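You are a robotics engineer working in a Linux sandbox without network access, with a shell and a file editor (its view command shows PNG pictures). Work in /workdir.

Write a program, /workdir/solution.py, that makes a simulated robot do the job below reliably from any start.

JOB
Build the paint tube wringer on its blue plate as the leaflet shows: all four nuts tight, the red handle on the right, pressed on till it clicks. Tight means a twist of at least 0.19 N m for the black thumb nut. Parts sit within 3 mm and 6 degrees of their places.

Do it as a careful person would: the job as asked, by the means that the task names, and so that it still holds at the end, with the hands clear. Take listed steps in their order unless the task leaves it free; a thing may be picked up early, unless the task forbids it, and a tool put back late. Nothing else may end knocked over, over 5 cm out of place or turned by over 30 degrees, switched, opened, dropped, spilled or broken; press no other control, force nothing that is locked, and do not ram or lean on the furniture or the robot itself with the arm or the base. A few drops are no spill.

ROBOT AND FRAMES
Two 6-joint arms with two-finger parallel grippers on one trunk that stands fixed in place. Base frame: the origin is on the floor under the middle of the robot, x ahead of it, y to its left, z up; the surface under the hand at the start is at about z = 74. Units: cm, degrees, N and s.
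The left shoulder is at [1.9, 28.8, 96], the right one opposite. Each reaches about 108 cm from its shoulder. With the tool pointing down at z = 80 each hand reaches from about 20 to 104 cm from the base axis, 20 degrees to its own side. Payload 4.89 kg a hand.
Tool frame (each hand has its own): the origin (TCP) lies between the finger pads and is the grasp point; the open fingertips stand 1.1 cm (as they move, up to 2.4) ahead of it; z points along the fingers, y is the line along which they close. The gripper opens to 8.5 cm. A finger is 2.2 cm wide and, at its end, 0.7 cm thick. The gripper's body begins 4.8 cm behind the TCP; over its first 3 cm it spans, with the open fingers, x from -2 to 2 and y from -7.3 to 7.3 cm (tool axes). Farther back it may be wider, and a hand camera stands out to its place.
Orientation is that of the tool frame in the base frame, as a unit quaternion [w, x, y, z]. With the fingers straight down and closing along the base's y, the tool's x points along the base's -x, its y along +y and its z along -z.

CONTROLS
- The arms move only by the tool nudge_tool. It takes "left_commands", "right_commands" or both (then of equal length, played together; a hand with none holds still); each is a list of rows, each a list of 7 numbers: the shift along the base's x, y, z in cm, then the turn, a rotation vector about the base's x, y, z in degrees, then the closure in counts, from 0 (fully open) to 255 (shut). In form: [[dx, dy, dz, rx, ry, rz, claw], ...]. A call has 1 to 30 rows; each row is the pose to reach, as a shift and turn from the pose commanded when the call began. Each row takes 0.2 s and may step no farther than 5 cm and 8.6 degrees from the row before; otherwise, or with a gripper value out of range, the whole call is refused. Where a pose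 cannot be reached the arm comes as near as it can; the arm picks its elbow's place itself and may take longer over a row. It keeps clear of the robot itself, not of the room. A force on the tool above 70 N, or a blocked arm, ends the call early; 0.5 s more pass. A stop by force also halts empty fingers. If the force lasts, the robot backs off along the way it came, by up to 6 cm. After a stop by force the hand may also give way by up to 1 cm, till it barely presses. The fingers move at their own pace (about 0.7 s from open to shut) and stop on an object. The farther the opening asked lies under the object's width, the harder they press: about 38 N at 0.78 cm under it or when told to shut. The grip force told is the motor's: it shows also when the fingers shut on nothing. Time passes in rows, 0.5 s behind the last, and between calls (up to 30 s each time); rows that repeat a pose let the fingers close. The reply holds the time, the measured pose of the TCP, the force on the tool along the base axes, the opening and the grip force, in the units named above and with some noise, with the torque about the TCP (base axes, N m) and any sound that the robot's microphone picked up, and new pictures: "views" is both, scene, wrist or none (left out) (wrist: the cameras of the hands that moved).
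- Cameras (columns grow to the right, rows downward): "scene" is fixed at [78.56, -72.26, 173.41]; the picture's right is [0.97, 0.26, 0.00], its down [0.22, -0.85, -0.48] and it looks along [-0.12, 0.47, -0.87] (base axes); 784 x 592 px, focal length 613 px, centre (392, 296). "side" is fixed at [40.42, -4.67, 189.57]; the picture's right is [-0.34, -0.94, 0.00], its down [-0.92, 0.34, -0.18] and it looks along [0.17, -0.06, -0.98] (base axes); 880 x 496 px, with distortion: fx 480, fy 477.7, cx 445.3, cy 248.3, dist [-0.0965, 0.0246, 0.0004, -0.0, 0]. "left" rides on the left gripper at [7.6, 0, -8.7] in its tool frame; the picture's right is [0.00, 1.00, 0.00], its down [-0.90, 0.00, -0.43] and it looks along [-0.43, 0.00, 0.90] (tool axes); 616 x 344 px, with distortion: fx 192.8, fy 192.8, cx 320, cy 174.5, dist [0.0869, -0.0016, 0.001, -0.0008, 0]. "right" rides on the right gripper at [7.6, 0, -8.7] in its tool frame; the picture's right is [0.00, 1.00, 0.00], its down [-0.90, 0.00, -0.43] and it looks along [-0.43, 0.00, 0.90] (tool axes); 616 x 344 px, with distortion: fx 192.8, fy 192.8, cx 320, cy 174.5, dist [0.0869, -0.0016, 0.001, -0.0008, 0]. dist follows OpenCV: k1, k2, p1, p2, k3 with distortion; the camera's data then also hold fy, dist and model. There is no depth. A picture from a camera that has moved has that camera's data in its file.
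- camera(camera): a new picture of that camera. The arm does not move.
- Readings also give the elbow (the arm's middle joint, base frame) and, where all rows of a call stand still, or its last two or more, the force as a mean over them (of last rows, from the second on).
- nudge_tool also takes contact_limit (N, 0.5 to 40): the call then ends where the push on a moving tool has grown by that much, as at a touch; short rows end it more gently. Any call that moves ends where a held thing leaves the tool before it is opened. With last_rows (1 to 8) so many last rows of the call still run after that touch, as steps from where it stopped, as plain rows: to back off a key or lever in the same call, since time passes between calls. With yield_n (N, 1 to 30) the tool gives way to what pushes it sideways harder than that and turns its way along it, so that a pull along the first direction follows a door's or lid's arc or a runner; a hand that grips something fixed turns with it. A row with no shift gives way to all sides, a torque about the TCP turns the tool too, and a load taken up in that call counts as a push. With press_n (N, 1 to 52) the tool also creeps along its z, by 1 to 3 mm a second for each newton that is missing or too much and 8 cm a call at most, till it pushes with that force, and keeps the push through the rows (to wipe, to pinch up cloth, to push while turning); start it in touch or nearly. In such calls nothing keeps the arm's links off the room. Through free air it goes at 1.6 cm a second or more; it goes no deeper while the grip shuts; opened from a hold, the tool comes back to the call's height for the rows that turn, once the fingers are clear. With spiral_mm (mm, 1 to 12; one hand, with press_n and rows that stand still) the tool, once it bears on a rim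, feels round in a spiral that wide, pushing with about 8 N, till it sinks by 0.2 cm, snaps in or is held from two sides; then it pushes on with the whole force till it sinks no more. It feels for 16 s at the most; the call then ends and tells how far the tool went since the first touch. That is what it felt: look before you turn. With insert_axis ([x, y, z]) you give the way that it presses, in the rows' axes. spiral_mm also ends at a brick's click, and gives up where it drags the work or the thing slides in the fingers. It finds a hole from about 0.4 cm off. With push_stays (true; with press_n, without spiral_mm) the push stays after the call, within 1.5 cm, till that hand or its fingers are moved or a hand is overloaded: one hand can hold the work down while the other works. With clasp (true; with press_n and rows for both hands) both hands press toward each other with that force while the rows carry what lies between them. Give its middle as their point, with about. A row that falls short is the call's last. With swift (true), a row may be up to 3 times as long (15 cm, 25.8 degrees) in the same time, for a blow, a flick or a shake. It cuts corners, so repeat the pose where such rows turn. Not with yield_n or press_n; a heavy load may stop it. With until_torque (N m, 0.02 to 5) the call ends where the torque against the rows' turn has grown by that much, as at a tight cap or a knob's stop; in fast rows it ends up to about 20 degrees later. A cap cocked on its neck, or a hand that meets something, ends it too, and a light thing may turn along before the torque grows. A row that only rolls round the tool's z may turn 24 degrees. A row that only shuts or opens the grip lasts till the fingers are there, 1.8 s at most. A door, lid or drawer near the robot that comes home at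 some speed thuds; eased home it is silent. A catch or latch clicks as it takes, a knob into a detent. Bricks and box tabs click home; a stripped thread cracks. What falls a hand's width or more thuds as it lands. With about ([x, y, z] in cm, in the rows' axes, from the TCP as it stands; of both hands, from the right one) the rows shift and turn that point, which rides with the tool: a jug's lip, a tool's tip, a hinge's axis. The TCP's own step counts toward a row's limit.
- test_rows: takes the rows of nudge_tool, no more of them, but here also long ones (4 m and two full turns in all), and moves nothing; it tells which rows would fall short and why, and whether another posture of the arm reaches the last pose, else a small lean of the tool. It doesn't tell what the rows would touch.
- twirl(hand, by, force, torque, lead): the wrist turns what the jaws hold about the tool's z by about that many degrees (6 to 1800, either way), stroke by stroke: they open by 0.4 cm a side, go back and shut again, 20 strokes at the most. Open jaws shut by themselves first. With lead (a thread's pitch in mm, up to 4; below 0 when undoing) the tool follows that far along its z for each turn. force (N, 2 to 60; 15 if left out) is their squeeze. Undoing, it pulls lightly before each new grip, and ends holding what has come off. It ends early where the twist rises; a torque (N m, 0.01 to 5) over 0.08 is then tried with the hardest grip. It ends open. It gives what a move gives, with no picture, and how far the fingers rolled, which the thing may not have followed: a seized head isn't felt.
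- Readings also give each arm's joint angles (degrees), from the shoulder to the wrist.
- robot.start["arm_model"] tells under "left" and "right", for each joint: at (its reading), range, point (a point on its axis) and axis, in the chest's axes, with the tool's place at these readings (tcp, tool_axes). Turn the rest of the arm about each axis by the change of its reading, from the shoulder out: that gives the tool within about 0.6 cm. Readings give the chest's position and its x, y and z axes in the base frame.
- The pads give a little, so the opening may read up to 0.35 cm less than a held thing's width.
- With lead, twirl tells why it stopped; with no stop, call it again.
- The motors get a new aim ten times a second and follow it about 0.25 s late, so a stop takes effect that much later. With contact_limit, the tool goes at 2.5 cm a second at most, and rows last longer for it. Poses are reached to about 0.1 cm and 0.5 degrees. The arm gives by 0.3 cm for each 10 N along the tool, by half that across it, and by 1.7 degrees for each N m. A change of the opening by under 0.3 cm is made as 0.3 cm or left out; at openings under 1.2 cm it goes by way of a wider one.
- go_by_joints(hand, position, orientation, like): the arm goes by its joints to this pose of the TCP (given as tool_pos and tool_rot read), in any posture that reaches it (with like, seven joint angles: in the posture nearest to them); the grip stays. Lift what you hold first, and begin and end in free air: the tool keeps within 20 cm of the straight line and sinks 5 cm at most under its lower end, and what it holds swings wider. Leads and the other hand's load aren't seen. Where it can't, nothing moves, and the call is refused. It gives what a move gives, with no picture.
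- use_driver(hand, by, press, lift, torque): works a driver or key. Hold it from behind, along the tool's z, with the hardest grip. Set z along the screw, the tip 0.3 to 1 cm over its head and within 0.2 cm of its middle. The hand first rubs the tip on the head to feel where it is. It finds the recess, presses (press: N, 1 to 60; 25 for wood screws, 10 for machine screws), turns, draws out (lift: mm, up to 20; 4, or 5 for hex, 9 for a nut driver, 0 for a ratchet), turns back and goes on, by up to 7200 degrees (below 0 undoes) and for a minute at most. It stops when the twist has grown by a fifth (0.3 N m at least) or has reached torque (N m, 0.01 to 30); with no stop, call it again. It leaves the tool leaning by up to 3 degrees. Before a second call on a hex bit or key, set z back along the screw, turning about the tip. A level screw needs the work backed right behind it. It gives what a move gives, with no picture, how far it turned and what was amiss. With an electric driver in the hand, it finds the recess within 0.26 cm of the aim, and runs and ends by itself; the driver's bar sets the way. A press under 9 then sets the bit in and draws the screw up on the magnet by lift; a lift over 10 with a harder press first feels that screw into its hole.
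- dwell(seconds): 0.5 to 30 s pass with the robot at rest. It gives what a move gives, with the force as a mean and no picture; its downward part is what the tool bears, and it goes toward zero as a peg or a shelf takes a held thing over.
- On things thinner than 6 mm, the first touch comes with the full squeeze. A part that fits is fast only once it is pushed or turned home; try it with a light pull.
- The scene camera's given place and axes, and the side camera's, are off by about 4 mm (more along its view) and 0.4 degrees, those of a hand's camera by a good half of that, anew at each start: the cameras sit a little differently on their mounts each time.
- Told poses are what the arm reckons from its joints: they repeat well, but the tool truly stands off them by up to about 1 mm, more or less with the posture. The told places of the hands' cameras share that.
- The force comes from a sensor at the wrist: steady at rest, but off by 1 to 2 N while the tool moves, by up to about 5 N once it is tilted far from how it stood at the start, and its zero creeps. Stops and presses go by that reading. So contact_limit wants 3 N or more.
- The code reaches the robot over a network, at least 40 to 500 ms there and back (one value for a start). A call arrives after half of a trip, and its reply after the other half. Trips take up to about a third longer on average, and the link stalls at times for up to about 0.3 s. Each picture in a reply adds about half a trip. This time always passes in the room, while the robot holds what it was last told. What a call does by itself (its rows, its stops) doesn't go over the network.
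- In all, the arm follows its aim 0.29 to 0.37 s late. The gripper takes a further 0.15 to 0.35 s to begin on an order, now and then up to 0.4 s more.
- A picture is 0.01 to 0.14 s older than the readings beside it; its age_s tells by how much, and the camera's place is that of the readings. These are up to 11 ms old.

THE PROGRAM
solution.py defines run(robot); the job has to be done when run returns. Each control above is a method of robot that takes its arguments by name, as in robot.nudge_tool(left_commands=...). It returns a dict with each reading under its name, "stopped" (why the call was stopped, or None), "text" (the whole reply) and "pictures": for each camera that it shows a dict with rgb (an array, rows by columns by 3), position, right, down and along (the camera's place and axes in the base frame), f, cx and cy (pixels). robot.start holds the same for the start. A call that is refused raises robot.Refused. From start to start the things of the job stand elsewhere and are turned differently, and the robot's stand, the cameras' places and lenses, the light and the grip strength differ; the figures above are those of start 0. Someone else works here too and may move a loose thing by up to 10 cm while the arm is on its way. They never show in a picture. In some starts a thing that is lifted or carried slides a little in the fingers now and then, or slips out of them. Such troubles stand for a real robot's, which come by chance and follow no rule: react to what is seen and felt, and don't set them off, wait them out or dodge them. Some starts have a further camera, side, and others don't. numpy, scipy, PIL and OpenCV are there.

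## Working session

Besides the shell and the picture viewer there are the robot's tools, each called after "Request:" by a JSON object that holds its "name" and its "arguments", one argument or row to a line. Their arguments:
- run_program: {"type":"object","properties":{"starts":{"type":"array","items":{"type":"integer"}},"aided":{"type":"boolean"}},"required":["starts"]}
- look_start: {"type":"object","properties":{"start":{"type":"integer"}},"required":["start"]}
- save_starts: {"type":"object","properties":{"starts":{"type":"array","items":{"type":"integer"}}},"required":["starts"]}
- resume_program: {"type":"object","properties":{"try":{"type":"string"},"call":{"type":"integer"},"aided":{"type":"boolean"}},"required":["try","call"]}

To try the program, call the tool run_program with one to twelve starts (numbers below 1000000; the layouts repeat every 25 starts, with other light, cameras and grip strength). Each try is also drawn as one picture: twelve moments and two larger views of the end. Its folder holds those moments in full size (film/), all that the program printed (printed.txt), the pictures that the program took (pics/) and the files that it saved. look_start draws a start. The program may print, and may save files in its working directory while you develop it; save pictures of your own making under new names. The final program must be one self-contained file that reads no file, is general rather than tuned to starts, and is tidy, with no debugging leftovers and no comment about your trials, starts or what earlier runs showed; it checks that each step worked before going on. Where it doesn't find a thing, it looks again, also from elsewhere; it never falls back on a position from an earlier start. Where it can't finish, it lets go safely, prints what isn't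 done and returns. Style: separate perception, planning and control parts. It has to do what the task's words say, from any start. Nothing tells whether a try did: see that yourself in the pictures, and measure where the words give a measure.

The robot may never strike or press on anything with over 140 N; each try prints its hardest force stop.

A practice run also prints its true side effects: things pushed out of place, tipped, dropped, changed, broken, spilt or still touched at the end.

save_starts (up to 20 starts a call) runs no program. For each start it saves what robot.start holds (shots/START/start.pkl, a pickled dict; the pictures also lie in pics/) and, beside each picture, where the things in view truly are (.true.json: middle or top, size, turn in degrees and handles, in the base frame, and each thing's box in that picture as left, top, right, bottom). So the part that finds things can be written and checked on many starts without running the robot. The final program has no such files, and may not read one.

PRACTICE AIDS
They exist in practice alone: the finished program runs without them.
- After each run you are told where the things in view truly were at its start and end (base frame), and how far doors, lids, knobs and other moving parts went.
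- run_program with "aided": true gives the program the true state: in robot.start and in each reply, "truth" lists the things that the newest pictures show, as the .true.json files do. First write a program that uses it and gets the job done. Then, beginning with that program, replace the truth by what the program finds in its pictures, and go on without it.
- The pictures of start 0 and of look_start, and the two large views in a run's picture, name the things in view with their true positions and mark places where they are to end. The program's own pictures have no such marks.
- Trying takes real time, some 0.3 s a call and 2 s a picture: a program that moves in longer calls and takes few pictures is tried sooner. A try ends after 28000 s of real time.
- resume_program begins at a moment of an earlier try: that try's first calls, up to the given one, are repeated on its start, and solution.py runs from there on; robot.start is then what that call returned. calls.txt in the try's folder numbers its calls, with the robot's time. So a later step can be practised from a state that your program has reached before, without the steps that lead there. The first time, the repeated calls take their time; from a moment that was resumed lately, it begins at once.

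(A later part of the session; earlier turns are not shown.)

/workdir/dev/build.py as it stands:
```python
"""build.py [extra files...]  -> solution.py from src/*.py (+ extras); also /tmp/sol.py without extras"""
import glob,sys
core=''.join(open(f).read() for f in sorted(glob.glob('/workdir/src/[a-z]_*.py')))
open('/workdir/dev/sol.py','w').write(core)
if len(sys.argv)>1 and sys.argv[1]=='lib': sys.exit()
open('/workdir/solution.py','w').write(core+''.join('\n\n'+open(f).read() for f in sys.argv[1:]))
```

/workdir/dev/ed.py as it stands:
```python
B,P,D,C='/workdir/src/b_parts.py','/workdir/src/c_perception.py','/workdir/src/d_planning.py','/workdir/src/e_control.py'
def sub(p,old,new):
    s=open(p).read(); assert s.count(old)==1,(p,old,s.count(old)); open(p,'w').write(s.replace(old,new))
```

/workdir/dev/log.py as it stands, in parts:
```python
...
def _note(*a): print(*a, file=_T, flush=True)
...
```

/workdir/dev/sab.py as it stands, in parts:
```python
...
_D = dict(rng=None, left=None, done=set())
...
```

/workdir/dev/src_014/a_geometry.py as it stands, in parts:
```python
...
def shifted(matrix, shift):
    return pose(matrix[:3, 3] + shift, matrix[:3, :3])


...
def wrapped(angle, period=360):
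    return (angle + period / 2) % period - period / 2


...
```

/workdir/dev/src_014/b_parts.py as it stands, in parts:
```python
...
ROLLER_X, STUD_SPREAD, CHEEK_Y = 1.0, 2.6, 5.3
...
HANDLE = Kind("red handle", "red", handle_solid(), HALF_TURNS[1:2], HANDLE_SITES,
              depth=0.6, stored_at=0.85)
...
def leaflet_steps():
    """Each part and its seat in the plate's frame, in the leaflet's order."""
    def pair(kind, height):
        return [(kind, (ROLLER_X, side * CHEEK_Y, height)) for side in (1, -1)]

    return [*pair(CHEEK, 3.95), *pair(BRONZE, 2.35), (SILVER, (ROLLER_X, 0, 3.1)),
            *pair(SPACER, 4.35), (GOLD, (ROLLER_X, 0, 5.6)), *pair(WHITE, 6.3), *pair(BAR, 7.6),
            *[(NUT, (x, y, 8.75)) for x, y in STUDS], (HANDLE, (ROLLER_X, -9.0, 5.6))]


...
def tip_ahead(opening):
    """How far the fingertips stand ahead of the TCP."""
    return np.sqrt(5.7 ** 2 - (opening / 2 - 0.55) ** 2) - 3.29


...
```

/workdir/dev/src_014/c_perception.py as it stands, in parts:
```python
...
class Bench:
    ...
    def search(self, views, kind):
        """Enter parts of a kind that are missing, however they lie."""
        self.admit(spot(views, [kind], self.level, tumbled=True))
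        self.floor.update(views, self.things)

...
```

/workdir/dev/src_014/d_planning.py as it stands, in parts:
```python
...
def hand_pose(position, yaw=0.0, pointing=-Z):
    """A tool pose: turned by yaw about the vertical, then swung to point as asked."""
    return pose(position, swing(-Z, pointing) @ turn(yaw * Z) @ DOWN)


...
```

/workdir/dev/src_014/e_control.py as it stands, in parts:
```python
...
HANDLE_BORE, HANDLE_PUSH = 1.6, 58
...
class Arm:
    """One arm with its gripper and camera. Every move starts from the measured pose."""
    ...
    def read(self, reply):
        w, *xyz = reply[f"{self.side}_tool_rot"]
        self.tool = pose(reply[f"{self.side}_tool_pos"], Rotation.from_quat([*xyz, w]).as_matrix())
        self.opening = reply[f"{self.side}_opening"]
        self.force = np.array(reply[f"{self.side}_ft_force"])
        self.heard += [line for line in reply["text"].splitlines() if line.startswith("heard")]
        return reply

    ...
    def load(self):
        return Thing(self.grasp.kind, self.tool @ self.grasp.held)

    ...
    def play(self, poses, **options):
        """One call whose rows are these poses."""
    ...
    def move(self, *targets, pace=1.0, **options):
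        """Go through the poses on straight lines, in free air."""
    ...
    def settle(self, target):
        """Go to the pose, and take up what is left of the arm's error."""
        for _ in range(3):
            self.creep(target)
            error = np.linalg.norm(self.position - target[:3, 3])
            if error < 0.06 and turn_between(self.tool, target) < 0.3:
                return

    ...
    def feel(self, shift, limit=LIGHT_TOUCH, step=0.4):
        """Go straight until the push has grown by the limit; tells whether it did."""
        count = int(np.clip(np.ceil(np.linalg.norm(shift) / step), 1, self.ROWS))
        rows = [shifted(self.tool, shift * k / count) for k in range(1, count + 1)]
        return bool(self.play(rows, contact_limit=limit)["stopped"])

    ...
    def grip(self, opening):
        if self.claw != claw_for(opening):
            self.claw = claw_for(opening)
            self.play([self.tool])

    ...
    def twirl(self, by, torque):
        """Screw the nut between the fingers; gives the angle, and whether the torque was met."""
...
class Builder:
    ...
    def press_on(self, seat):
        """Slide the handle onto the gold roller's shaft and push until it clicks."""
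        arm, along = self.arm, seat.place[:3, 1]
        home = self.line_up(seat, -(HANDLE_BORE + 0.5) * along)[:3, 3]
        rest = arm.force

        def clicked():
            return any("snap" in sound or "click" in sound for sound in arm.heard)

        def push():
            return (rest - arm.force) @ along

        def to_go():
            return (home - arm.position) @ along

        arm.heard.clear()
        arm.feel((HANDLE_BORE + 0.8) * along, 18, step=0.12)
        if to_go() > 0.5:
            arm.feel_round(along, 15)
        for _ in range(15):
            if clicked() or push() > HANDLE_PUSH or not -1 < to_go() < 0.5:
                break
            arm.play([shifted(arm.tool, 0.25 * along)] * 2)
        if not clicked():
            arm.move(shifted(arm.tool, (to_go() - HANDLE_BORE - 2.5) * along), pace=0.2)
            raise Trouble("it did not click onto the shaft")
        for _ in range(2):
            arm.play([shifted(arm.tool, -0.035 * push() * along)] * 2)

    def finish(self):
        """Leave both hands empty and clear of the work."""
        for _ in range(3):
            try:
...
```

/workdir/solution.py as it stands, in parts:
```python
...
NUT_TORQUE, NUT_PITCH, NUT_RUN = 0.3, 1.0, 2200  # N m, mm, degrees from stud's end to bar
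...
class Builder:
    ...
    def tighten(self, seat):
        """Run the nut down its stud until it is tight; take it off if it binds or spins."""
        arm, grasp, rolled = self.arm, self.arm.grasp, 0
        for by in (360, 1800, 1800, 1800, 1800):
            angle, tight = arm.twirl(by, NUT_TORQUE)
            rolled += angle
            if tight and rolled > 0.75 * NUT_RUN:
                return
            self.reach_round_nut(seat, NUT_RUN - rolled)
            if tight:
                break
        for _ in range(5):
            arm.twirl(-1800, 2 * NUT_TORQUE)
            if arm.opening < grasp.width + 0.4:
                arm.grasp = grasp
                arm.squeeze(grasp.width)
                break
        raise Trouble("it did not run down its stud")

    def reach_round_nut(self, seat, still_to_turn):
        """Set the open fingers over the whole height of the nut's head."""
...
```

```bash
cd /workdir; cat > dev/slides.py <<'E'
import sys,glob,re
for pat in sys.argv[1:]:
  for f in sorted(glob.glob(f'/workdir/runs/{pat}*/trace.txt')):
    L=open(f).read().split('\n'); out=[]; drop=False; kind=''
    for i,l in enumerate(L):
        if '= in_fingers' in l: kind=l.split('= in_fingers ')[1].split(' d[')[0]
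        if '! DROP' in l: drop=True
        if '= slide' in l:
            s=float(re.search(r'\(([-\d.e]+)\)',l)[1])
            tz=[float(re.search(r'TRUE-\[(.*?)\]',x)[1].split()[2]) for x in L[i-4:i] if 'TRUE-[' in x]
            if abs(s)>0.12 or (tz and min(abs(t+.05) for t in tz)>0.25): out.append('%s %.2f%s'%(kind,s,'(!%.1f)'%tz[0] if tz and min(abs(t+.05) for t in tz)>0.25 else ''))
        if 'TROUBLE' in l and 'slipped' in l:
            if not drop: out.append('%s OUT'%kind)
            drop=False
    if out: print(f[14:25],'; '.join(out))
E
python dev/slides.py 009 011 012 013 014
```

```text
009_start57 red bar OUT
009_start58 black spacer OUT
009_start59 bronze block OUT
009_start60 black spacer OUT
009_start61 black spacer OUT
011_start57 bronze block 0.33; bronze block OUT
011_start58 bronze block 0.21(!-0.9)
011_start60 cheek OUT; cheek OUT
011_start68 cheek 0.01(!-1.3); cheek -0.01(!-1.2); cheek -0.00(!-1.2); cheek -0.01(!-1.2); cheek -0.00(!-1.2); cheek -0.01(!-1.3); cheek -0.01(!-1.2); cheek -0.01(!-1.2); cheek -0.01(!-1.3); cheek -0.01(!-1.3); cheek -0.00(!-1.2); cheek 0.00(!-1.3)
012_start57 black spacer 0.13; red bar OUT
012_start58 bronze block 0.27
012_start60 cheek OUT
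012_start66 gold roller -0.22(!-0.3); white block -0.07(!0.2)
012_start68 silver roller 0.01(!-0.5)
012_start70 cheek -0.07(!-0.7); bronze block 0.30; gold roller -0.14(!-0.3)
012_start71 red bar -0.02(!0.2)
012_start75 silver roller -0.04(!-0.4)
013_start76 red bar -0.02(!0.2); red bar OUT; red bar OUT; thumb nut OUT
013_start77 cheek OUT; silver roller -0.21
013_start78 red bar -0.01(!0.2); red bar -0.01(!0.2)
013_start79 gold roller -0.18
013_start80 cheek OUT; bronze block OUT; black spacer OUT; gold roller -0.22; red bar OUT; thumb nut OUT
013_start81 silver roller -0.15; red bar OUT
013_start82 bronze block OUT
013_start83 cheek 0.25; black spacer 0.36; black spacer OUT
014_start85 bronze block 0.37; red bar 0.31; red bar OUT
014_start87 cheek OUT; bronze block OUT
014_start90 white block OUT
014_start91 white block OUT; white block 0.25
014_start92 white block OUT; white block OUT; red bar 0.00(!0.4); red bar -0.01(!0.3)
014_start95 cheek 0.07(!-1.6)
```

```bash
cd /workdir; for s in 94 84 92; do n=$(grep -n "press_on" runs/014_start$s/trace.txt | head -1 | cut -d: -f1); echo "== $s"; tail -n +$((n-4)) runs/014_start$s/trace.txt | cut -c1-190; done; python - <<'E'
import pickle,gzip
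V=pickle.load(gzip.open('/workdir/runs/014_start94/views.pkl'))
for t in V[-1]['truth']: print({k:t[k] for k in t if k!='box'})
E
```

```text
== 94
#577 2118s r fetch>pick_up>look [ 94.64 -46.    77.21] yaw-86 ln0 F [-0.5 -0.5  1.1] w 5.81 
   = in_fingers red handle d[-0.04  0.    0.11] r[ 0.1   1.4  -0.06] hits0.72  cpu0.0
#578 2120s r fetch>pick_up>lift>move [ 94.62 -46.01  79.23] yaw-86 ln0 F [ 0.  -1.1 -1.5] w 5.81 
   = seat_pose [ 78.49 -18.91  80.88 127.11 127.28  -0.19] cpu0.0
#579 2124s r fit>press_on>line_up>go>move [ 78.49 -21.97  81.41] yaw-90 ln0 F [-0.1 -0.4 -1.8] w 5.81 
#580 2125s r fit>press_on>line_up>go>creep>move [ 78.52 -22.01  80.86] yaw-90 ln0 F [ 0.1  0.1 -1. ] w 5.81 
#581 2127s r fit>press_on>line_up>allow_for_slide>look [ 78.52 -22.01  80.87] yaw-90 ln0 F [ 0.1 -0.2 -0.9] w 5.81 
   = in_fingers red handle d[-0.07  0.01  0.13] r[ 0.07 -1.34 -0.03] hits0.66  cpu0.0
   = in_fingers red handle d[-0.1   0.   -0.17] r[ 0.08 -2.09 -0.04] hits0.66  cpu0.0
   = in_fingers red handle d[-0.13  0.   -0.4 ] r[ 0.07 -4.59 -0.06] hits0.66  cpu0.0
   = in_fingers red handle d[-0.17 -0.   -0.56] r[  0.02 -11.26  -0.02] hits0.51  cpu0.0
   = slide np.float64(0.020719550058513933) cpu0.0
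   = seat_pose [ 78.49 -18.91  80.88 127.11 127.28  -0.19] cpu0.0
#582 2129s r fit>press_on>line_up>settle>creep>move [ 78.47 -21.03  80.83] yaw-90 ln0 F [-0.1 -0.8 -1.3] w 5.81 
#583 2130s r fit>press_on>line_up>settle>creep>move [ 78.46 -21.04  80.85] yaw-90 ln0 F [-0.4 -1.  -1.2] w 5.81 
#584 2132s r fit>press_on>line_up>settle>creep>move [ 78.56 -20.99  80.94] yaw-90 ln0 F [-0.2 -0.8 -0.9] w 5.81 
#585 2137s r fit>press_on>feel [ 78.54 -18.85  81.03] yaw-90 ln0 F [-1.3 -7.4  2.2] w 5.81 
#586 2138s r fit>press_on [ 78.58 -18.82  81.05] yaw-90 ln0 F [ -1.7 -14.8   2.3] w 5.81 
#587 2140s r fit>press_on [ 78.59 -18.81  81.06] yaw-90 ln1 F [ -1.4 -19.    2.2] w 5.81 
#588 2142s r fit>press_on [ 78.59 -18.68  81.04] yaw-90 ln1 F [ -1.9 -21.8   1.6] w 5.81 ['heard: snap']
#589 2143s r fit>press_on [ 78.55 -18.71  81.  ] yaw-90 ln0 F [-0.3 -4.1  1.4] w 5.81 
#590 2145s r fit>press_on [ 78.54 -18.73  80.99] yaw-90 ln0 F [-0.2 -1.7  1.8] w 5.81 
#591 2146s r fit>let_go>grip [ 78.53 -18.73  80.91] yaw-90 ln0 F [ 0.3 -1.  -0.9] w 6.69 
#592 2148s r fit>withdraw>move [ 78.55 -18.73  83.96] yaw-90 ln0 F [-0.1 -0.3 -0.7] w 6.69 
#593 2154s r finish>park>go>move [ 49.98 -54.97 107.97] yaw0 ln0 F [-0.6 -0.5 -1.4] w 6.69 
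== 84
#561 1917s r fetch>pick_up>look [ 90.2  -47.41  77.23] yaw-77 ln0 F [-2.3  0.5  0.5] w 5.79 
   = in_fingers red handle d[-0.03 -0.02  0.05] r[-0.03  1.51 -0.04] hits0.74  cpu0.0
#562 1918s r fetch>pick_up>lift>move [ 90.2  -47.42  79.21] yaw-77 ln0 F [-2.2  0.5 -1.3] w 5.79 
   = seat_pose [  73.52  -18.91   80.97 -127.07 -127.13   -0.4 ] cpu0.0
#563 1922s r fit>press_on>line_up>go>move [ 73.48 -22.03  81.52] yaw-90 ln0 F [-1.5  0.2 -1.1] w 5.79 
#564 1924s r fit>press_on>line_up>go>creep>move [ 73.51 -21.95  80.92] yaw-90 ln0 F [-2.1  0.3 -0.6] w 5.79 
#565 1925s r fit>press_on>line_up>allow_for_slide>look [ 73.5  -21.95  80.91] yaw-90 ln0 F [-2.1  0.3 -0.5] w 5.79 
   = in_fingers red handle d[-0.04 -0.    0.08] r[-0.01 -0.57 -0.04] hits0.69  cpu0.0
   = in_fingers red handle d[-0.06 -0.   -0.24] r[-0.   -0.91 -0.04] hits0.69  cpu0.0
   = in_fingers red handle d[-0.14  0.01 -0.26] r[ -0.08 -12.35   0.12] hits0.48  cpu0.0
   = in_fingers red handle d[-0.12  0.01 -0.6 ] r[ -0.08 -13.98   0.12] hits0.48  cpu0.0
   = slide np.float64(0.013148758827316821) cpu0.0
   = seat_pose [  73.52  -18.91   80.97 -127.07 -127.13   -0.4 ] cpu0.0
#566 1926s r fit>press_on>line_up>settle>creep>move [ 73.59 -21.06  81.03] yaw-90 ln0 F [-2.5 -0.1 -0.5] w 5.79 
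#567 1928s r fit>press_on>line_up>settle>creep>move [ 73.51 -21.02  80.9 ] yaw-90 ln1 F [-2.2 -0.1 -0.9] w 5.79 
#568 1929s r fit>press_on>line_up>settle>creep>move [ 73.5  -21.03  81.  ] yaw-90 ln1 F [-2.3  0.1 -1.5] w 5.79 
#569 1934s r fit>press_on>feel [ 73.54 -18.9   81.04] yaw-90 ln0 F [-2.6 -9.8 -0.1] w 5.79 
#570 1935s r fit>press_on [ 73.56 -18.89  81.03] yaw-90 ln0 F [ -2.9 -13.1   1.8] w 5.79 
#571 1936s r fit>press_on [ 73.58 -18.86  81.05] yaw-90 ln1 F [ -3.3 -21.7   2.4] w 5.79 
#572 1938s r fit>press_on [ 73.6  -18.86  81.08] yaw-90 ln1 F [ -3.2 -25.3   2.5] w 5.79 
#573 1939s r fit>press_on [ 73.62 -18.75  81.07] yaw-90 ln1 F [ -4.  -31.5   2. ] w 5.79 ['heard: snap']
#574 1940s r fit>press_on [ 73.55 -18.8   81.01] yaw-90 ln0 F [-0.9 -2.  -0.5] w 5.79 
#575 1942s r fit>press_on [ 73.5  -18.83  81.01] yaw-90 ln0 F [-1.  -1.7 -0.6] w 5.79 
#576 1944s r fit>let_go>grip [ 73.51 -18.82  81.01] yaw-90 ln0 F [-2.7  0.3 -0.7] w 6.59 
#577 1945s r fit>withdraw>move [ 73.49 -18.81  84.  ] yaw-90 ln0 F [-2.6  0.3 -0.8] w 6.59 
#578 1950s r finish>park>go>move [ 49.97 -54.96 107.99] yaw0 ln0 F [-2.2  0.6 -1.2] w 6.59 
== 92
#627 1974s r fetch>pick_up>look [ 82.46 -48.97  77.14] yaw-94 ln0 F [ 0.1 -0.5  0.8] w 5.79 
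   = in_fingers red handle d[-0.02 -0.02  0.04] r[-0.03  1.98  0.03] hits0.59  cpu0.0
#628 1976s r fetch>pick_up>lift>move [ 82.45 -48.98  79.13] yaw-94 ln0 F [-0.4 -0.6 -0.1] w 5.79 
   = seat_pose [  73.53  -18.87   80.86 -127.04 -127.28   -0.27] cpu0.0
#629 1979s r fit>press_on>line_up>go>move [ 73.5  -21.92  81.37] yaw-90 ln0 F [ 0.1 -1.3  0.3] w 5.79 
#630 1980s r fit>press_on>line_up>go>creep>move [ 73.58 -22.01  80.78] yaw-90 ln0 F [ 0.  -0.5  0.5] w 5.79 
#631 1981s r fit>press_on>line_up>allow_for_slide>look [ 73.58 -22.01  80.78] yaw-90 ln0 F [ 0.1 -0.5  0.6] w 5.79 
   = in_fingers red handle d[-0.18 -0.    0.29] r[-0.03 -2.39  0.05] hits0.62  cpu0.0
   = in_fingers red handle d[-0.2  -0.   -0.02] r[-0.03 -2.8   0.05] hits0.62  cpu0.0
   = in_fingers red handle d[-0.   -0.   -0.06] r[-0.02  0.86  0.04] hits0.29  cpu0.0
   = in_fingers red handle d[-0.25 -0.01 -0.45] r[ -0.03 -11.45   0.03] hits0.48  cpu0.0
   = slide np.float64(0.02692973429780509) cpu0.0
   = seat_pose [  73.53  -18.87   80.86 -127.04 -127.28   -0.27] cpu0.0
#632 1982s r fit>press_on>line_up>settle>creep>move [ 73.51 -20.92  80.9 ] yaw-90 ln0 F [-0.1 -1.1  0.3] w 5.79 
#633 1984s r fit>press_on>line_up>settle>creep>move [ 73.6  -20.96  80.92] yaw-90 ln0 F [ 0.  -0.9 -0.1] w 5.79 
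#634 1985s r fit>press_on>line_up>settle>creep>move [ 73.52 -21.04  80.81] yaw-90 ln0 F [ 0.2 -0.8  0. ] w 5.79 
#635 1990s r fit>press_on>feel [ 73.51 -18.84  80.94] yaw-90 ln0 F [-0.5 -9.   3.9] w 5.79 
#636 1991s r fit>press_on [ 73.51 -18.82  80.95] yaw-90 ln0 F [  0.4 -14.1   3.7] w 5.79 
#637 1992s r fit>press_on [ 73.55 -18.71  80.96] yaw-90 ln0 F [ -1.1 -17.7   4.7] w 5.79 ['heard: snap']
#638 1993s r fit>press_on [ 73.52 -18.74  80.94] yaw-90 ln0 F [ 0.4 -4.7  5.2] w 5.79 
#639 1994s r fit>press_on [ 73.5  -18.8   80.94] yaw-90 ln0 F [ 0.3 -0.1  3.5] w 5.79 
#640 1996s r fit>let_go>grip [ 73.48 -18.81  80.81] yaw-90 ln0 F [ 0.4 -0.9  0.4] w 6.69 
#641 1997s r fit>withdraw>move [ 73.42 -18.88  83.78] yaw-90 ln0 F [ 0.6 -0.6  0. ] w 6.69 
#642 2002s r finish>park>go>move [ 50.04 -54.97 108.04] yaw-0 ln0 F [ 0.5 -0.2  0.7] w 6.69 
{'name': 'wringer cheek', 'centre': [78.5, -3.6, 77.9], 'size': [1.6, 7.6, 6.3], 'yaw': 90.0, 'tilt': 0, 'foot_top_z': [74.8, 81.1]}
{'name': 'bronze bearing block', 'centre': [78.5, -3.6, 76.3], 'size': [2.4, 2.8, 1.5], 'yaw': -90.0, 'tilt': 0, 'foot_top_z': [75.6, 77.1]}
{'name': 'black spacer block', 'centre': [78.6, -14.3, 78.3], 'size': [2.4, 2.8, 2.5], 'yaw': -90.0, 'tilt': 0, 'foot_top_z': [77.1, 79.6]}
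{'name': 'white bearing block', 'centre': [78.5, -3.6, 80.3], 'size': [2.4, 2.8, 1.4], 'yaw': -90.0, 'tilt': 0, 'foot_top_z': [79.6, 81.0]}
{'name': 'red bridge bar', 'centre': [78.5, -3.7, 81.6], 'size': [1.6, 7.6, 1.0], 'yaw': -90.0, 'tilt': 0, 'foot_top_z': [81.1, 82.1]}
{'name': 'wringer cheek', 'centre': [78.6, -14.4, 77.9], 'size': [1.6, 7.6, 6.3], 'yaw': 90.0, 'tilt': 0, 'foot_top_z': [74.8, 81.1]}
{'name': 'bronze bearing block', 'centre': [78.6, -14.3, 76.3], 'size': [2.4, 2.8, 1.5], 'yaw': 90.0, 'tilt': 0, 'foot_top_z': [75.6, 77.1]}
{'name': 'black spacer block', 'centre': [78.5, -3.6, 78.3], 'size': [2.4, 2.8, 2.5], 'yaw': -90.0, 'tilt': 0, 'foot_top_z': [77.1, 79.6]}
{'name': 'white bearing block', 'centre': [78.6, -14.4, 80.3], 'size': [2.4, 2.8, 1.4], 'yaw': 90.0, 'tilt': 0, 'foot_top_z': [79.6, 81.0]}
{'name': 'red bridge bar', 'centre': [78.5, -14.3, 81.6], 'size': [1.6, 7.6, 1.0], 'yaw': -90.0, 'tilt': 0, 'foot_top_z': [81.1, 82.1]}
{'name': 'silver roller', 'centre': [78.6, -9.0, 77.1], 'size': [2.3, 2.3, 13.4], 'yaw': -8.0, 'tilt': 90, 'foot_top_z': [75.9, 78.2]}
{'name': 'gold roller', 'centre': [78.6, -9.6, 79.6], 'size': [2.3, 2.3, 15.1], 'yaw': -73.0, 'tilt': 90, 'foot_top_z': [78.4, 80.7]}
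{'name': 'black thumb nut', 'centre': [81.1, -14.3, 82.7], 'size': [2.5, 2.5, 1.3], 'yaw': 6.0, 'tilt': 0, 'foot_top_z': [82.1, 83.4]}
{'name': 'black thumb nut', 'centre': [81.1, -3.7, 82.7], 'size': [2.5, 2.5, 1.3], 'yaw': -93.0, 'tilt': 0, 'foot_top_z': [82.1, 83.4]}
{'name': 'black thumb nut', 'centre': [75.9, -14.3, 82.7], 'size': [2.5, 2.5, 1.3], 'yaw': 93.0, 'tilt': 0, 'foot_top_z': [82.1, 83.4]}
{'name': 'black thumb nut', 'centre': [75.9, -3.7, 82.7], 'size': [2.5, 2.5, 1.3], 'yaw': 94.0, 'tilt': 0, 'foot_top_z': [82.1, 83.4]}
```

```bash
cd /workdir; export OMP_NUM_THREADS=1; cat > /tmp/e.py <<'E'
import sys; sys.path.insert(0,'/workdir/dev')
from ed import *
sub(B,'(HANDLE, (ROLLER_X, -9.0, 5.6))','(HANDLE, (ROLLER_X, -9.1, 5.6))')
sub(C,'''        """Slide the handle onto the gold roller's shaft and push until it clicks."""''',
'''        """Push the handle onto the gold roller's shaft until it clicks; centre the roller again."""''')
sub(C,'''        arm.feel((HANDLE_BORE + 0.8) * along, 18, step=0.12)
''','''        arm.feel((HANDLE_BORE + 0.9) * along, 18, step=0.12)
''')
sub(C,'''            arm.play([shifted(arm.tool, -0.035 * push() * along)] * 2)
''','''            arm.play([shifted(arm.tool, -0.035 * push() * along)] * 2)
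        for _ in range(3):
            if abs(to_go()) < 0.06 or arm.feel(to_go() * along, 4, step=0.1):
                break
''')
E
python /tmp/e.py
cat > dev/x_torque.py <<'E'
def run(robot):
    np.set_printoptions(precision=3, suppress=True, linewidth=200)
    start = dict(robot.start)
    arm = Arm(robot, 'right')
    def nuts(r): return [(t['centre'], t['yaw']) for t in r.get('truth', []) if 'thumb' in t['name']]
    for x, y in ((76.1, -3.7), (76.1, -14.3), (70.9, -3.7), (70.9, -14.3)):
        top = hand_pose((x, y, 92), 0)
        arm.move(top); arm.grip(3.8)
        arm.settle(hand_pose((x, y, 74 + 8.75 + tip_ahead(2.4) - 0.2), 0))
        arm.grip(0)
        r0 = arm.play([arm.tool] * 3, views='wrist'); t0 = r0['right_ft_torque'][2]
        yaw0 = min(nuts(r0), key=lambda n: np.hypot(n[0][0] - x, n[0][1] - y))[1]
        out = []
        for k in range(6):
            r = robot.nudge_tool(right_commands=[[0, 0, 0, 0, 0, -0.6, 255]] * 3, views='wrist'); arm.read(r)
            yaw = min(nuts(r), key=lambda n: np.hypot(n[0][0] - x, n[0][1] - y))[1]
            out.append('%.2fNm/%.0f' % (r['right_ft_torque'][2] - t0, yaw - yaw0))
            if abs(r['right_ft_torque'][2] - t0) > 0.45: break
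        print((x, y), 'w', arm.opening, ' '.join(out), arm.heard)
        arm.grip(3.8); arm.move(top)
E
python dev/build.py dev/x_torque.py; tail -3 runs/014_start84/calls.txt
```

```text
576 1943.5 s nudge_tool
577 1945.2 s nudge_tool
578 1950.1 s nudge_tool
```

Request:
{"name": "resume_program", "arguments": {
  "try": "014_start84",
  "call": 578,
  "aided": true
}}

```text
start 84: the program ran to its end; ended at 2050 s after 57 calls; force stops 0; side effects: none; picture: runs/015_start84/film.png
truly, at the start (base frame, cm): wringer cheek middle [80.3, 16.3, 77.1], turned -118.0 degrees; bronze bearing block middle [65.5, 2.1, 74.7], turned 129.0 degrees; black spacer block middle [79.7, 3.8, 75.2], turned 36.0 degrees; white bearing block middle [65.0, 21.3, 74.7], turned 41.0 degrees; red bridge bar middle [67.0, -26.5, 76.1], turned -90.0 degrees; wringer cheek middle [83.7, -18.4, 77.1], turned -138.0 degrees; bronze bearing block middle [71.7, 5.7, 74.7], turned -39.0 degrees; black spacer block middle [58.5, 20.1, 75.2], turned 53.0 degrees; white bearing block middle [85.3, 28.3, 74.7], turned -99.0 degrees; red bridge bar middle [67.0, -31.3, 76.1], turned -90.0 degrees; silver roller middle [76.6, -31.5, 76.7], turned 162.0 degrees; gold roller middle [82.3, -31.6, 76.7], turned 142.0 degrees; black thumb nut middle [59.3, -22.6, 74.6], turned 171.0 degrees; black thumb nut middle [69.8, -37.0, 75.4], turned -90.0 degrees; black thumb nut middle [67.8, -43.7, 75.4], turned -7.0 degrees; black thumb nut middle [75.3, -44.0, 74.6], turned 169.0 degrees
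truly, at the end (base frame, cm): wringer cheek middle [73.5, -14.3, 77.9], turned -90.0 degrees; bronze bearing block middle [73.5, -3.7, 76.3], turned 90.0 degrees; black spacer block middle [73.5, -3.7, 78.3], turned 90.0 degrees; white bearing block middle [73.5, -3.7, 80.3], turned 90.0 degrees; red bridge bar middle [73.6, -3.7, 81.6], turned -90.0 degrees; wringer cheek middle [73.5, -3.7, 77.9], turned -90.0 degrees; bronze bearing block middle [73.5, -14.3, 76.3], turned -90.0 degrees; black spacer block middle [73.5, -14.3, 78.3], turned 90.0 degrees; white bearing block middle [73.5, -14.3, 80.3], turned -90.0 degrees; red bridge bar middle [73.6, -14.4, 81.6], turned -90.0 degrees; silver roller middle [73.5, -9.0, 77.1], turned -3.0 degrees; gold roller middle [73.5, -9.7, 79.6], turned 57.0 degrees; black thumb nut middle [76.1, -3.7, 82.7], turned 149.0 degrees; black thumb nut middle [76.1, -14.3, 82.7], turned -89.0 degrees; black thumb nut middle [70.9, -3.7, 82.7], turned -12.0 degrees; black thumb nut middle [70.9, -14.3, 82.7], turned 163.0 degrees
(76.1, -3.7) w 2.37 0.06Nm/1 0.04Nm/1 0.06Nm/1 0.07Nm/1 0.01Nm/1 -0.02Nm/1 []
(76.1, -14.3) w 2.43 0.25Nm/0 0.15Nm/0 0.26Nm/0 0.18Nm/0 0.17Nm/0 0.17Nm/0 []
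(70.9, -3.7) w 2.43 0.09Nm/0 0.19Nm/0 0.05Nm/-1 0.08Nm/-1 0.09Nm/-1 0.10Nm/-2 []
(70.9, -14.3) w 2.4 0.03Nm/0 0.16Nm/-1 0.13Nm/-1 0.15Nm/-2 0.16Nm/-2 0.14Nm/-2 []
```

```bash
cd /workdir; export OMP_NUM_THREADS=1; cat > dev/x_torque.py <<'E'
def run(robot):
    np.set_printoptions(precision=3, suppress=True, linewidth=200)
    arm = Arm(robot, 'right')
    def nuts(r): return [(t['centre'], t['yaw']) for t in r.get('truth', []) if 'thumb' in t['name']]
    for (x, y), sign in (((76.1, -3.7), -1), ((76.1, -14.3), 1), ((70.9, -3.7), -1), ((70.9, -14.3), 1)):
        top = hand_pose((x, y, 92), 0)
        arm.move(top); arm.grip(3.8)
        arm.settle(hand_pose((x, y, 74 + 8.75 + tip_ahead(2.4) - 0.2), 0))
        r0 = arm.play([arm.tool] * 6, views='wrist'); t0 = r0['right_ft_torque'][2]; a0 = arm.reach.yaw(arm.tool)
        yaw0 = min(nuts(r0), key=lambda n: np.hypot(n[0][0] - x, n[0][1] - y))[1]
        arm.grip(0)
        out = []
        for k in range(14):
            r = robot.nudge_tool(right_commands=[[0, 0, 0, 0, 0, 2.0 * sign * (k > 0), 255]] * 2, views='wrist'); arm.read(r)
            yaw = min(nuts(r), key=lambda n: np.hypot(n[0][0] - x, n[0][1] - y))[1]
            out.append('%.0f/%.0f:%.2f' % (arm.reach.yaw(arm.tool) - a0, wrapped(yaw - yaw0), r['right_ft_torque'][2] - t0))
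            if abs(r['right_ft_torque'][2] - t0) > 0.6: break
        print((x, y), 'tool/nut:torque', ' '.join(out), arm.heard)
        arm.grip(3.8); arm.move(top)
E
python dev/build.py dev/x_torque.py; grep "twirl" runs/014_start84/trace.txt | cut -c1-330
```

```text
#451 1082s r fit>tighten>twirl [76.16 -3.73 85.44] yaw-0 ln1 F [-1.4  0.1 -1. ] w 3.71 ['fingers rolled: 360.0', 'strokes: 4']
#454 1150s r fit>tighten>twirl [76.09 -3.75 85.18] yaw-130 ln0 F [-1.2  0.1 -1. ] w 3.71 ['fingers rolled: 1030.0', 'strokes: 7']
#457 1224s r fit>tighten>twirl [76.11 -3.74 85.  ] yaw36 ln1 F [-0.7 -0.1 -1.8] w 3.58 ['fingers rolled: 773.0', 'strokes: 7', 'stopped: the twist at the wrist rose to the torque asked for']
#482 1302s r fit>tighten>twirl [ 76.12 -14.35  85.46] yaw-0 ln0 F [-1.4  0.3 -1.2] w 3.58 ['fingers rolled: 360.0', 'strokes: 4']
#484 1368s r fit>tighten>twirl [ 76.09 -14.34  85.17] yaw-140 ln1 F [-1.5  0.6 -1.8] w 3.52 ['fingers rolled: 1040.0', 'strokes: 7']
#486 1439s r fit>tighten>twirl [ 76.15 -14.34  85.03] yaw24 ln1 F [-1.2  1.3 -0.8] w 3.52 ['fingers rolled: 773.0', 'strokes: 7', 'stopped: the twist at the wrist rose to the torque asked for']
#511 1518s r fit>tighten>twirl [70.9  -3.72 85.43] yaw0 ln1 F [-1.9  0.7 -1.4] w 3.71 ['fingers rolled: 360.0', 'strokes: 4']
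#515 1588s r fit>tighten>twirl [70.9  -3.74 85.14] yaw-129 ln0 F [-2.1  0.4 -1. ] w 3.71 ['fingers rolled: 1030.0', 'strokes: 7']
#517 1662s r fit>tighten>twirl [70.89 -3.73 84.9 ] yaw13 ln0 F [-2.3  0.9 -1.1] w 3.58 ['fingers rolled: 798.0', 'strokes: 7', 'stopped: the twist at the wrist rose to the torque asked for']
#538 1736s r fit>tighten>twirl [ 70.95 -14.38  85.41] yaw0 ln0 F [-2.4  0.3 -0.6] w 3.78 ['fingers rolled: 360.0', 'strokes: 4']
#540 1804s r fit>tighten>twirl [ 70.89 -14.34  85.1 ] yaw-140 ln1 F [-2.6  0.5 -0.2] w 3.78 ['fingers rolled: 1040.0', 'strokes: 7']
#544 1878s r fit>tighten>twirl [ 70.89 -14.36  84.99] yaw9 ln0 F [-2.   0.8 -0.3] w 3.71 ['fingers rolled: 773.0', 'strokes: 7', 'stopped: the twist at the wrist rose to the torque asked for']
```

Request:
{"name": "resume_program", "arguments": {
  "try": "014_start84",
  "call": 578,
  "aided": true
}}

```text
start 84: the program ran to its end; ended at 2093 s after 88 calls; force stops 0; side effects: none; picture: runs/016_start84/film.png
truly, at the start (base frame, cm): wringer cheek middle [80.3, 16.3, 77.1], turned -118.0 degrees; bronze bearing block middle [65.5, 2.1, 74.7], turned 129.0 degrees; black spacer block middle [79.7, 3.8, 75.2], turned 36.0 degrees; white bearing block middle [65.0, 21.3, 74.7], turned 41.0 degrees; red bridge bar middle [67.0, -26.5, 76.1], turned -90.0 degrees; wringer cheek middle [83.7, -18.4, 77.1], turned -138.0 degrees; bronze bearing block middle [71.7, 5.7, 74.7], turned -39.0 degrees; black spacer block middle [58.5, 20.1, 75.2], turned 53.0 degrees; white bearing block middle [85.3, 28.3, 74.7], turned -99.0 degrees; red bridge bar middle [67.0, -31.3, 76.1], turned -90.0 degrees; silver roller middle [76.6, -31.5, 76.7], turned 162.0 degrees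; gold roller middle [82.3, -31.6, 76.7], turned 142.0 degrees; black thumb nut middle [59.3, -22.6, 74.6], turned 171.0 degrees; black thumb nut middle [69.8, -37.0, 75.4], turned -90.0 degrees; black thumb nut middle [67.8, -43.7, 75.4], turned -7.0 degrees; black thumb nut middle [75.3, -44.0, 74.6], turned 169.0 degrees
truly, at the end (base frame, cm): wringer cheek middle [73.5, -14.3, 77.9], turned -90.0 degrees; bronze bearing block middle [73.5, -3.7, 76.3], turned 90.0 degrees; black spacer block middle [73.5, -3.7, 78.3], turned 90.0 degrees; white bearing block middle [73.5, -3.7, 80.3], turned 90.0 degrees; red bridge bar middle [73.6, -3.7, 81.6], turned -90.0 degrees; wringer cheek middle [73.5, -3.7, 77.9], turned -90.0 degrees; black spacer block middle [73.5, -14.3, 78.3], turned 90.0 degrees; white bearing block middle [73.5, -14.3, 80.3], turned -90.0 degrees; red bridge bar middle [73.6, -14.4, 81.6], turned -90.0 degrees; silver roller middle [73.5, -9.0, 77.1], turned -59.0 degrees; gold roller middle [73.5, -9.7, 79.6], turned -15.0 degrees; black thumb nut middle [76.1, -3.7, 82.7], turned 140.0 degrees; black thumb nut middle [76.1, -14.3, 82.7], turned -67.0 degrees; black thumb nut middle [70.9, -3.7, 82.7], turned -12.0 degrees; black thumb nut middle [70.9, -14.3, 82.7], turned -178.0 degrees; red winding handle middle [73.5, -17.9, 79.6], turned 1.0 degrees
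(76.1, -3.7) tool/nut:torque -0/0:-0.15 -2/0:0.05 -4/0:0.00 -6/1:-0.02 -8/0:0.16 -9/0:0.24 -11/0:0.41 -13/-1:0.43 -15/-3:0.43 -17/-5:0.39 -19/-6:0.44 -21/-7:0.43 -23/-7:0.40 -25/-8:0.36 []
(76.1, -14.3) tool/nut:torque -0/0:0.00 2/1:-0.15 4/2:-0.17 6/4:-0.26 8/5:-0.16 10/7:-0.21 12/9:-0.14 14/11:-0.04 16/12:-0.14 18/14:-0.04 20/16:-0.09 22/18:-0.07 24/20:-0.07 26/22:0.02 []
(70.9, -3.7) tool/nut:torque 0/0:0.04 -1/0:0.33 -4/0:0.37 -5/-1:0.34 -8/-1:0.29 -10/-1:0.26 -11/-2:0.20 -14/-2:0.17 -15/-2:0.18 -18/-2:0.16 -20/-2:0.12 -22/-2:0.10 -24/-2:0.06 -26/-2:0.11 []
(70.9, -14.3) tool/nut:torque 0/0:0.11 2/0:-0.08 4/0:-0.07 6/0:0.04 8/0:-0.13 10/1:-0.25 12/2:-0.21 14/4:-0.13 16/6:-0.14 18/8:-0.22 20/9:-0.10 22/12:-0.20 24/13:-0.13 26/15:-0.16 []
```

```bash
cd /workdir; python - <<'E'
import glob,re,numpy as np
allr=[]
for f in sorted(glob.glob('/workdir/runs/01[234]*/trace.txt')):
    tot=0; out=[]; last=[]
    for l in open(f):
        if 'tighten>twirl' in l:
            a=float(re.search(r'rolled: ([-\d.]+)',l)[1]); tot+=a; last.append(int(a))
            if 'stopped' in l: out.append('%d%s'%(tot,'' if 'torque asked' in l and len(last)==3 else str(last)+l.split('stopped:')[1][:30])); allr.append(tot); tot=0; last=[]
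    print(f[14:25],' '.join(out), last or '')
print(np.percentile(allr,[0,5,25,50,75,95,100]))
E
```

```text
012_start57 2180 2189 2172 2182 
012_start58 2175 2178 2201 2185 
012_start60  
012_start66 2171 2151 2180 2189 
012_start68 2167 2152 2180 2152 
012_start69 2189 2173 2163 2174 
012_start70 2170 2150 2170 2180 
012_start71 2172 2182 2180 2182 
012_start72  
012_start73  
012_start74 2167 2182 2166 2151 
012_start75 2173 2180 2163 2181 
013_start76 2170 2142 2157 2167 
013_start77  
013_start78 2170 2150 2165 2180 
013_start79 2169 2192 2175 2184 
013_start80 2172 2171 2171 2171 
013_start81 2171 2171 2161 2178 
013_start82  
013_start83 2173 2152 2181 2183 
014_start84 2163 2173 2188 2173 
014_start85 2166 2183 2166 2182 
014_start86 2144 2154 2183 2154 
014_start87 2172 2190 2180 2152 
014_start88 2165 2182 2198 2182 
014_start89 2187 2172 2194 2166 
014_start90 2185 2139 2191 2177 
014_start91 2177 2186 2177 2186 
014_start92 2162 2173 2171 2180 
014_start93 2174 2153 2182 2153 
014_start94 2171 2181 2171 2181 
014_start95 2171 2150 2179 2189 
[2139.   2150.35 2166.   2173.   2182.   2189.65 2201.  ]
```

```bash
cd /workdir; export OMP_NUM_THREADS=1; cat > dev/x_torque2.py <<'E'
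def run(robot):
    arm = Arm(robot, 'right')
    def nuts(r): return [(t['centre'], t['yaw']) for t in r.get('truth', []) if 'thumb' in t['name']]
    for x, y in ((76.1, -3.7), (76.1, -14.3), (70.9, -3.7), (70.9, -14.3)):
        def yaw(): return min(nuts(arm.play([arm.tool], views='wrist')), key=lambda n: np.hypot(n[0][0] - x, n[0][1] - y))[1]
        top = hand_pose((x, y, 92), 0)
        arm.move(top); arm.grip(3.6)
        arm.settle(hand_pose((x, y, 74 + 8.75 + tip_ahead(2.4) - 0.2), 0))
        y0 = yaw(); out = []
        for torque in (0.2, 0.3, 0.3):
            out.append((torque, *arm.twirl(120, torque), wrapped(yaw() - y0)))
        print((x, y), out, arm.heard)
        arm.grip(3.8); arm.move(top)
E
python dev/build.py dev/x_torque2.py; tail -1 runs/014_start90/calls.txt
```

```text
579 1947.4 s nudge_tool
```

Request:
{"name": "resume_program", "arguments": {
  "try": "014_start90",
  "call": 579,
  "aided": true
}}

```text
start 90: the program ran to its end; ended at 2171 s after 53 calls; force stops 0; side effects: none; picture: runs/017_start90/film.png
truly, at the start (base frame, cm): wringer cheek middle [84.9, -19.7, 77.1], turned 176.0 degrees; bronze bearing block middle [72.7, 25.1, 74.7], turned 172.0 degrees; black spacer block middle [67.1, 7.0, 75.2], turned 151.0 degrees; white bearing block middle [85.7, 12.8, 74.7], turned -110.0 degrees; red bridge bar middle [58.3, -26.1, 76.1], turned -99.0 degrees; wringer cheek middle [68.5, 14.4, 77.1], turned -91.0 degrees; bronze bearing block middle [66.5, 21.5, 74.7], turned 43.0 degrees; black spacer block middle [85.5, -1.0, 75.2], turned -78.0 degrees; white bearing block middle [73.4, 7.6, 74.7], turned -90.0 degrees; red bridge bar middle [57.6, -30.8, 76.1], turned -99.0 degrees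; silver roller middle [78.8, -34.2, 76.7], turned 176.0 degrees; gold roller middle [84.3, -33.0, 76.7], turned 156.0 degrees; black thumb nut middle [51.7, -36.9, 75.4], turned -72.0 degrees; black thumb nut middle [56.6, -35.6, 75.4], turned 141.0 degrees; black thumb nut middle [53.1, -41.5, 75.4], turned -99.0 degrees; black thumb nut middle [60.5, -45.4, 75.1], turned -109.0 degrees
truly, at the end (base frame, cm): wringer cheek middle [73.5, -3.7, 77.9], turned -90.0 degrees; bronze bearing block middle [73.6, -14.3, 76.3], turned 90.0 degrees; black spacer block middle [73.5, -14.3, 78.3], turned 90.0 degrees; white bearing block middle [73.5, -14.3, 80.3], turned -90.0 degrees; red bridge bar middle [73.6, -3.7, 81.6], turned -89.0 degrees; wringer cheek middle [73.5, -14.3, 77.9], turned -90.0 degrees; bronze bearing block middle [73.5, -3.7, 76.3], turned 90.0 degrees; black spacer block middle [73.5, -3.7, 78.3], turned -90.0 degrees; white bearing block middle [73.5, -3.7, 80.3], turned -90.0 degrees; red bridge bar middle [73.6, -14.3, 81.6], turned -90.0 degrees; silver roller middle [73.5, -9.0, 77.1], turned -25.0 degrees; gold roller middle [73.5, -9.6, 79.6], turned 63.0 degrees; black thumb nut middle [76.1, -14.3, 82.7], turned -76.0 degrees; black thumb nut middle [76.1, -3.7, 82.7], turned 105.0 degrees; black thumb nut middle [70.9, -3.7, 82.7], turned -121.0 degrees; black thumb nut middle [70.9, -14.3, 82.7], turned -70.0 degrees
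(76.1, -3.7) [(0.2, 0.0, True, -9.0), (0.3, 0.0, True, -17.0), (0.3, 0.0, True, -21.0)] []
(76.1, -14.3) [(0.2, 0.0, True, 4.0), (0.3, 0.0, True, 1.0), (0.3, 0.0, True, -2.0)] []
(70.9, -3.7) [(0.2, 0.0, True, -7.0), (0.3, 0.0, True, -16.0), (0.3, 0.0, True, -19.0)] []
(70.9, -14.3) [(0.2, 0.0, True, -7.0), (0.3, 0.0, True, -15.0), (0.3, 0.0, True, -17.0)] []
```

```bash
cd /workdir; export OMP_NUM_THREADS=1; cat > /tmp/e.py <<'E'
import sys; sys.path.insert(0,'/workdir/dev')
from ed import *
sub(C,'''        """Run the nut down its stud until it is tight; take it off if it binds or spins."""
        arm, grasp, rolled = self.arm, self.arm.grasp, 0
        for by in (360, 1800, 1800, 1800, 1800):
            angle, tight = arm.twirl(by, NUT_TORQUE)
            rolled += angle
            if tight and rolled > 0.75 * NUT_RUN:
                return
            self.reach_round_nut(seat, NUT_RUN - rolled)
            if tight:
                break
        for _ in range(5):
''','''        """Run the nut down until it meets the torque twice over; take it off if it binds or spins."""
        arm, grasp = self.arm, self.arm.grasp
        rolled, met = arm.twirl(360, NUT_TORQUE)
        for _ in range(6):
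            self.reach_round_nut(seat, NUT_RUN - rolled)
            angle, met_again = arm.twirl(120 if met else 1800, NUT_TORQUE)
            rolled, stuck, met = rolled + angle, met and met_again, met_again
            if stuck:
                break
        if stuck and rolled > 0.75 * NUT_RUN:
            return
        for _ in range(5):
''')
E
python /tmp/e.py
cat >> dev/sab.py <<'E'
# pretend once that a nut binds half way, to practise taking it off again
_twirl = Arm.twirl
def _tw(self, by, torque):
    if 'bind' not in _D: _D['bind'] = 2 if _D['rng'].random() < 0.35 else 0
    angle, met = _twirl(self, by, torque)
    if by in (120, 1800) and _D['bind']:
        _D['bind'] -= 1; _note('   ! FAKE BIND'); return angle, True
    return angle, met
Arm.twirl = _tw
E
python dev/build.py dev/log.py dev/sab.py; python -c "import ast;ast.parse(open('solution.py').read())"
```

```text
(no output)
```

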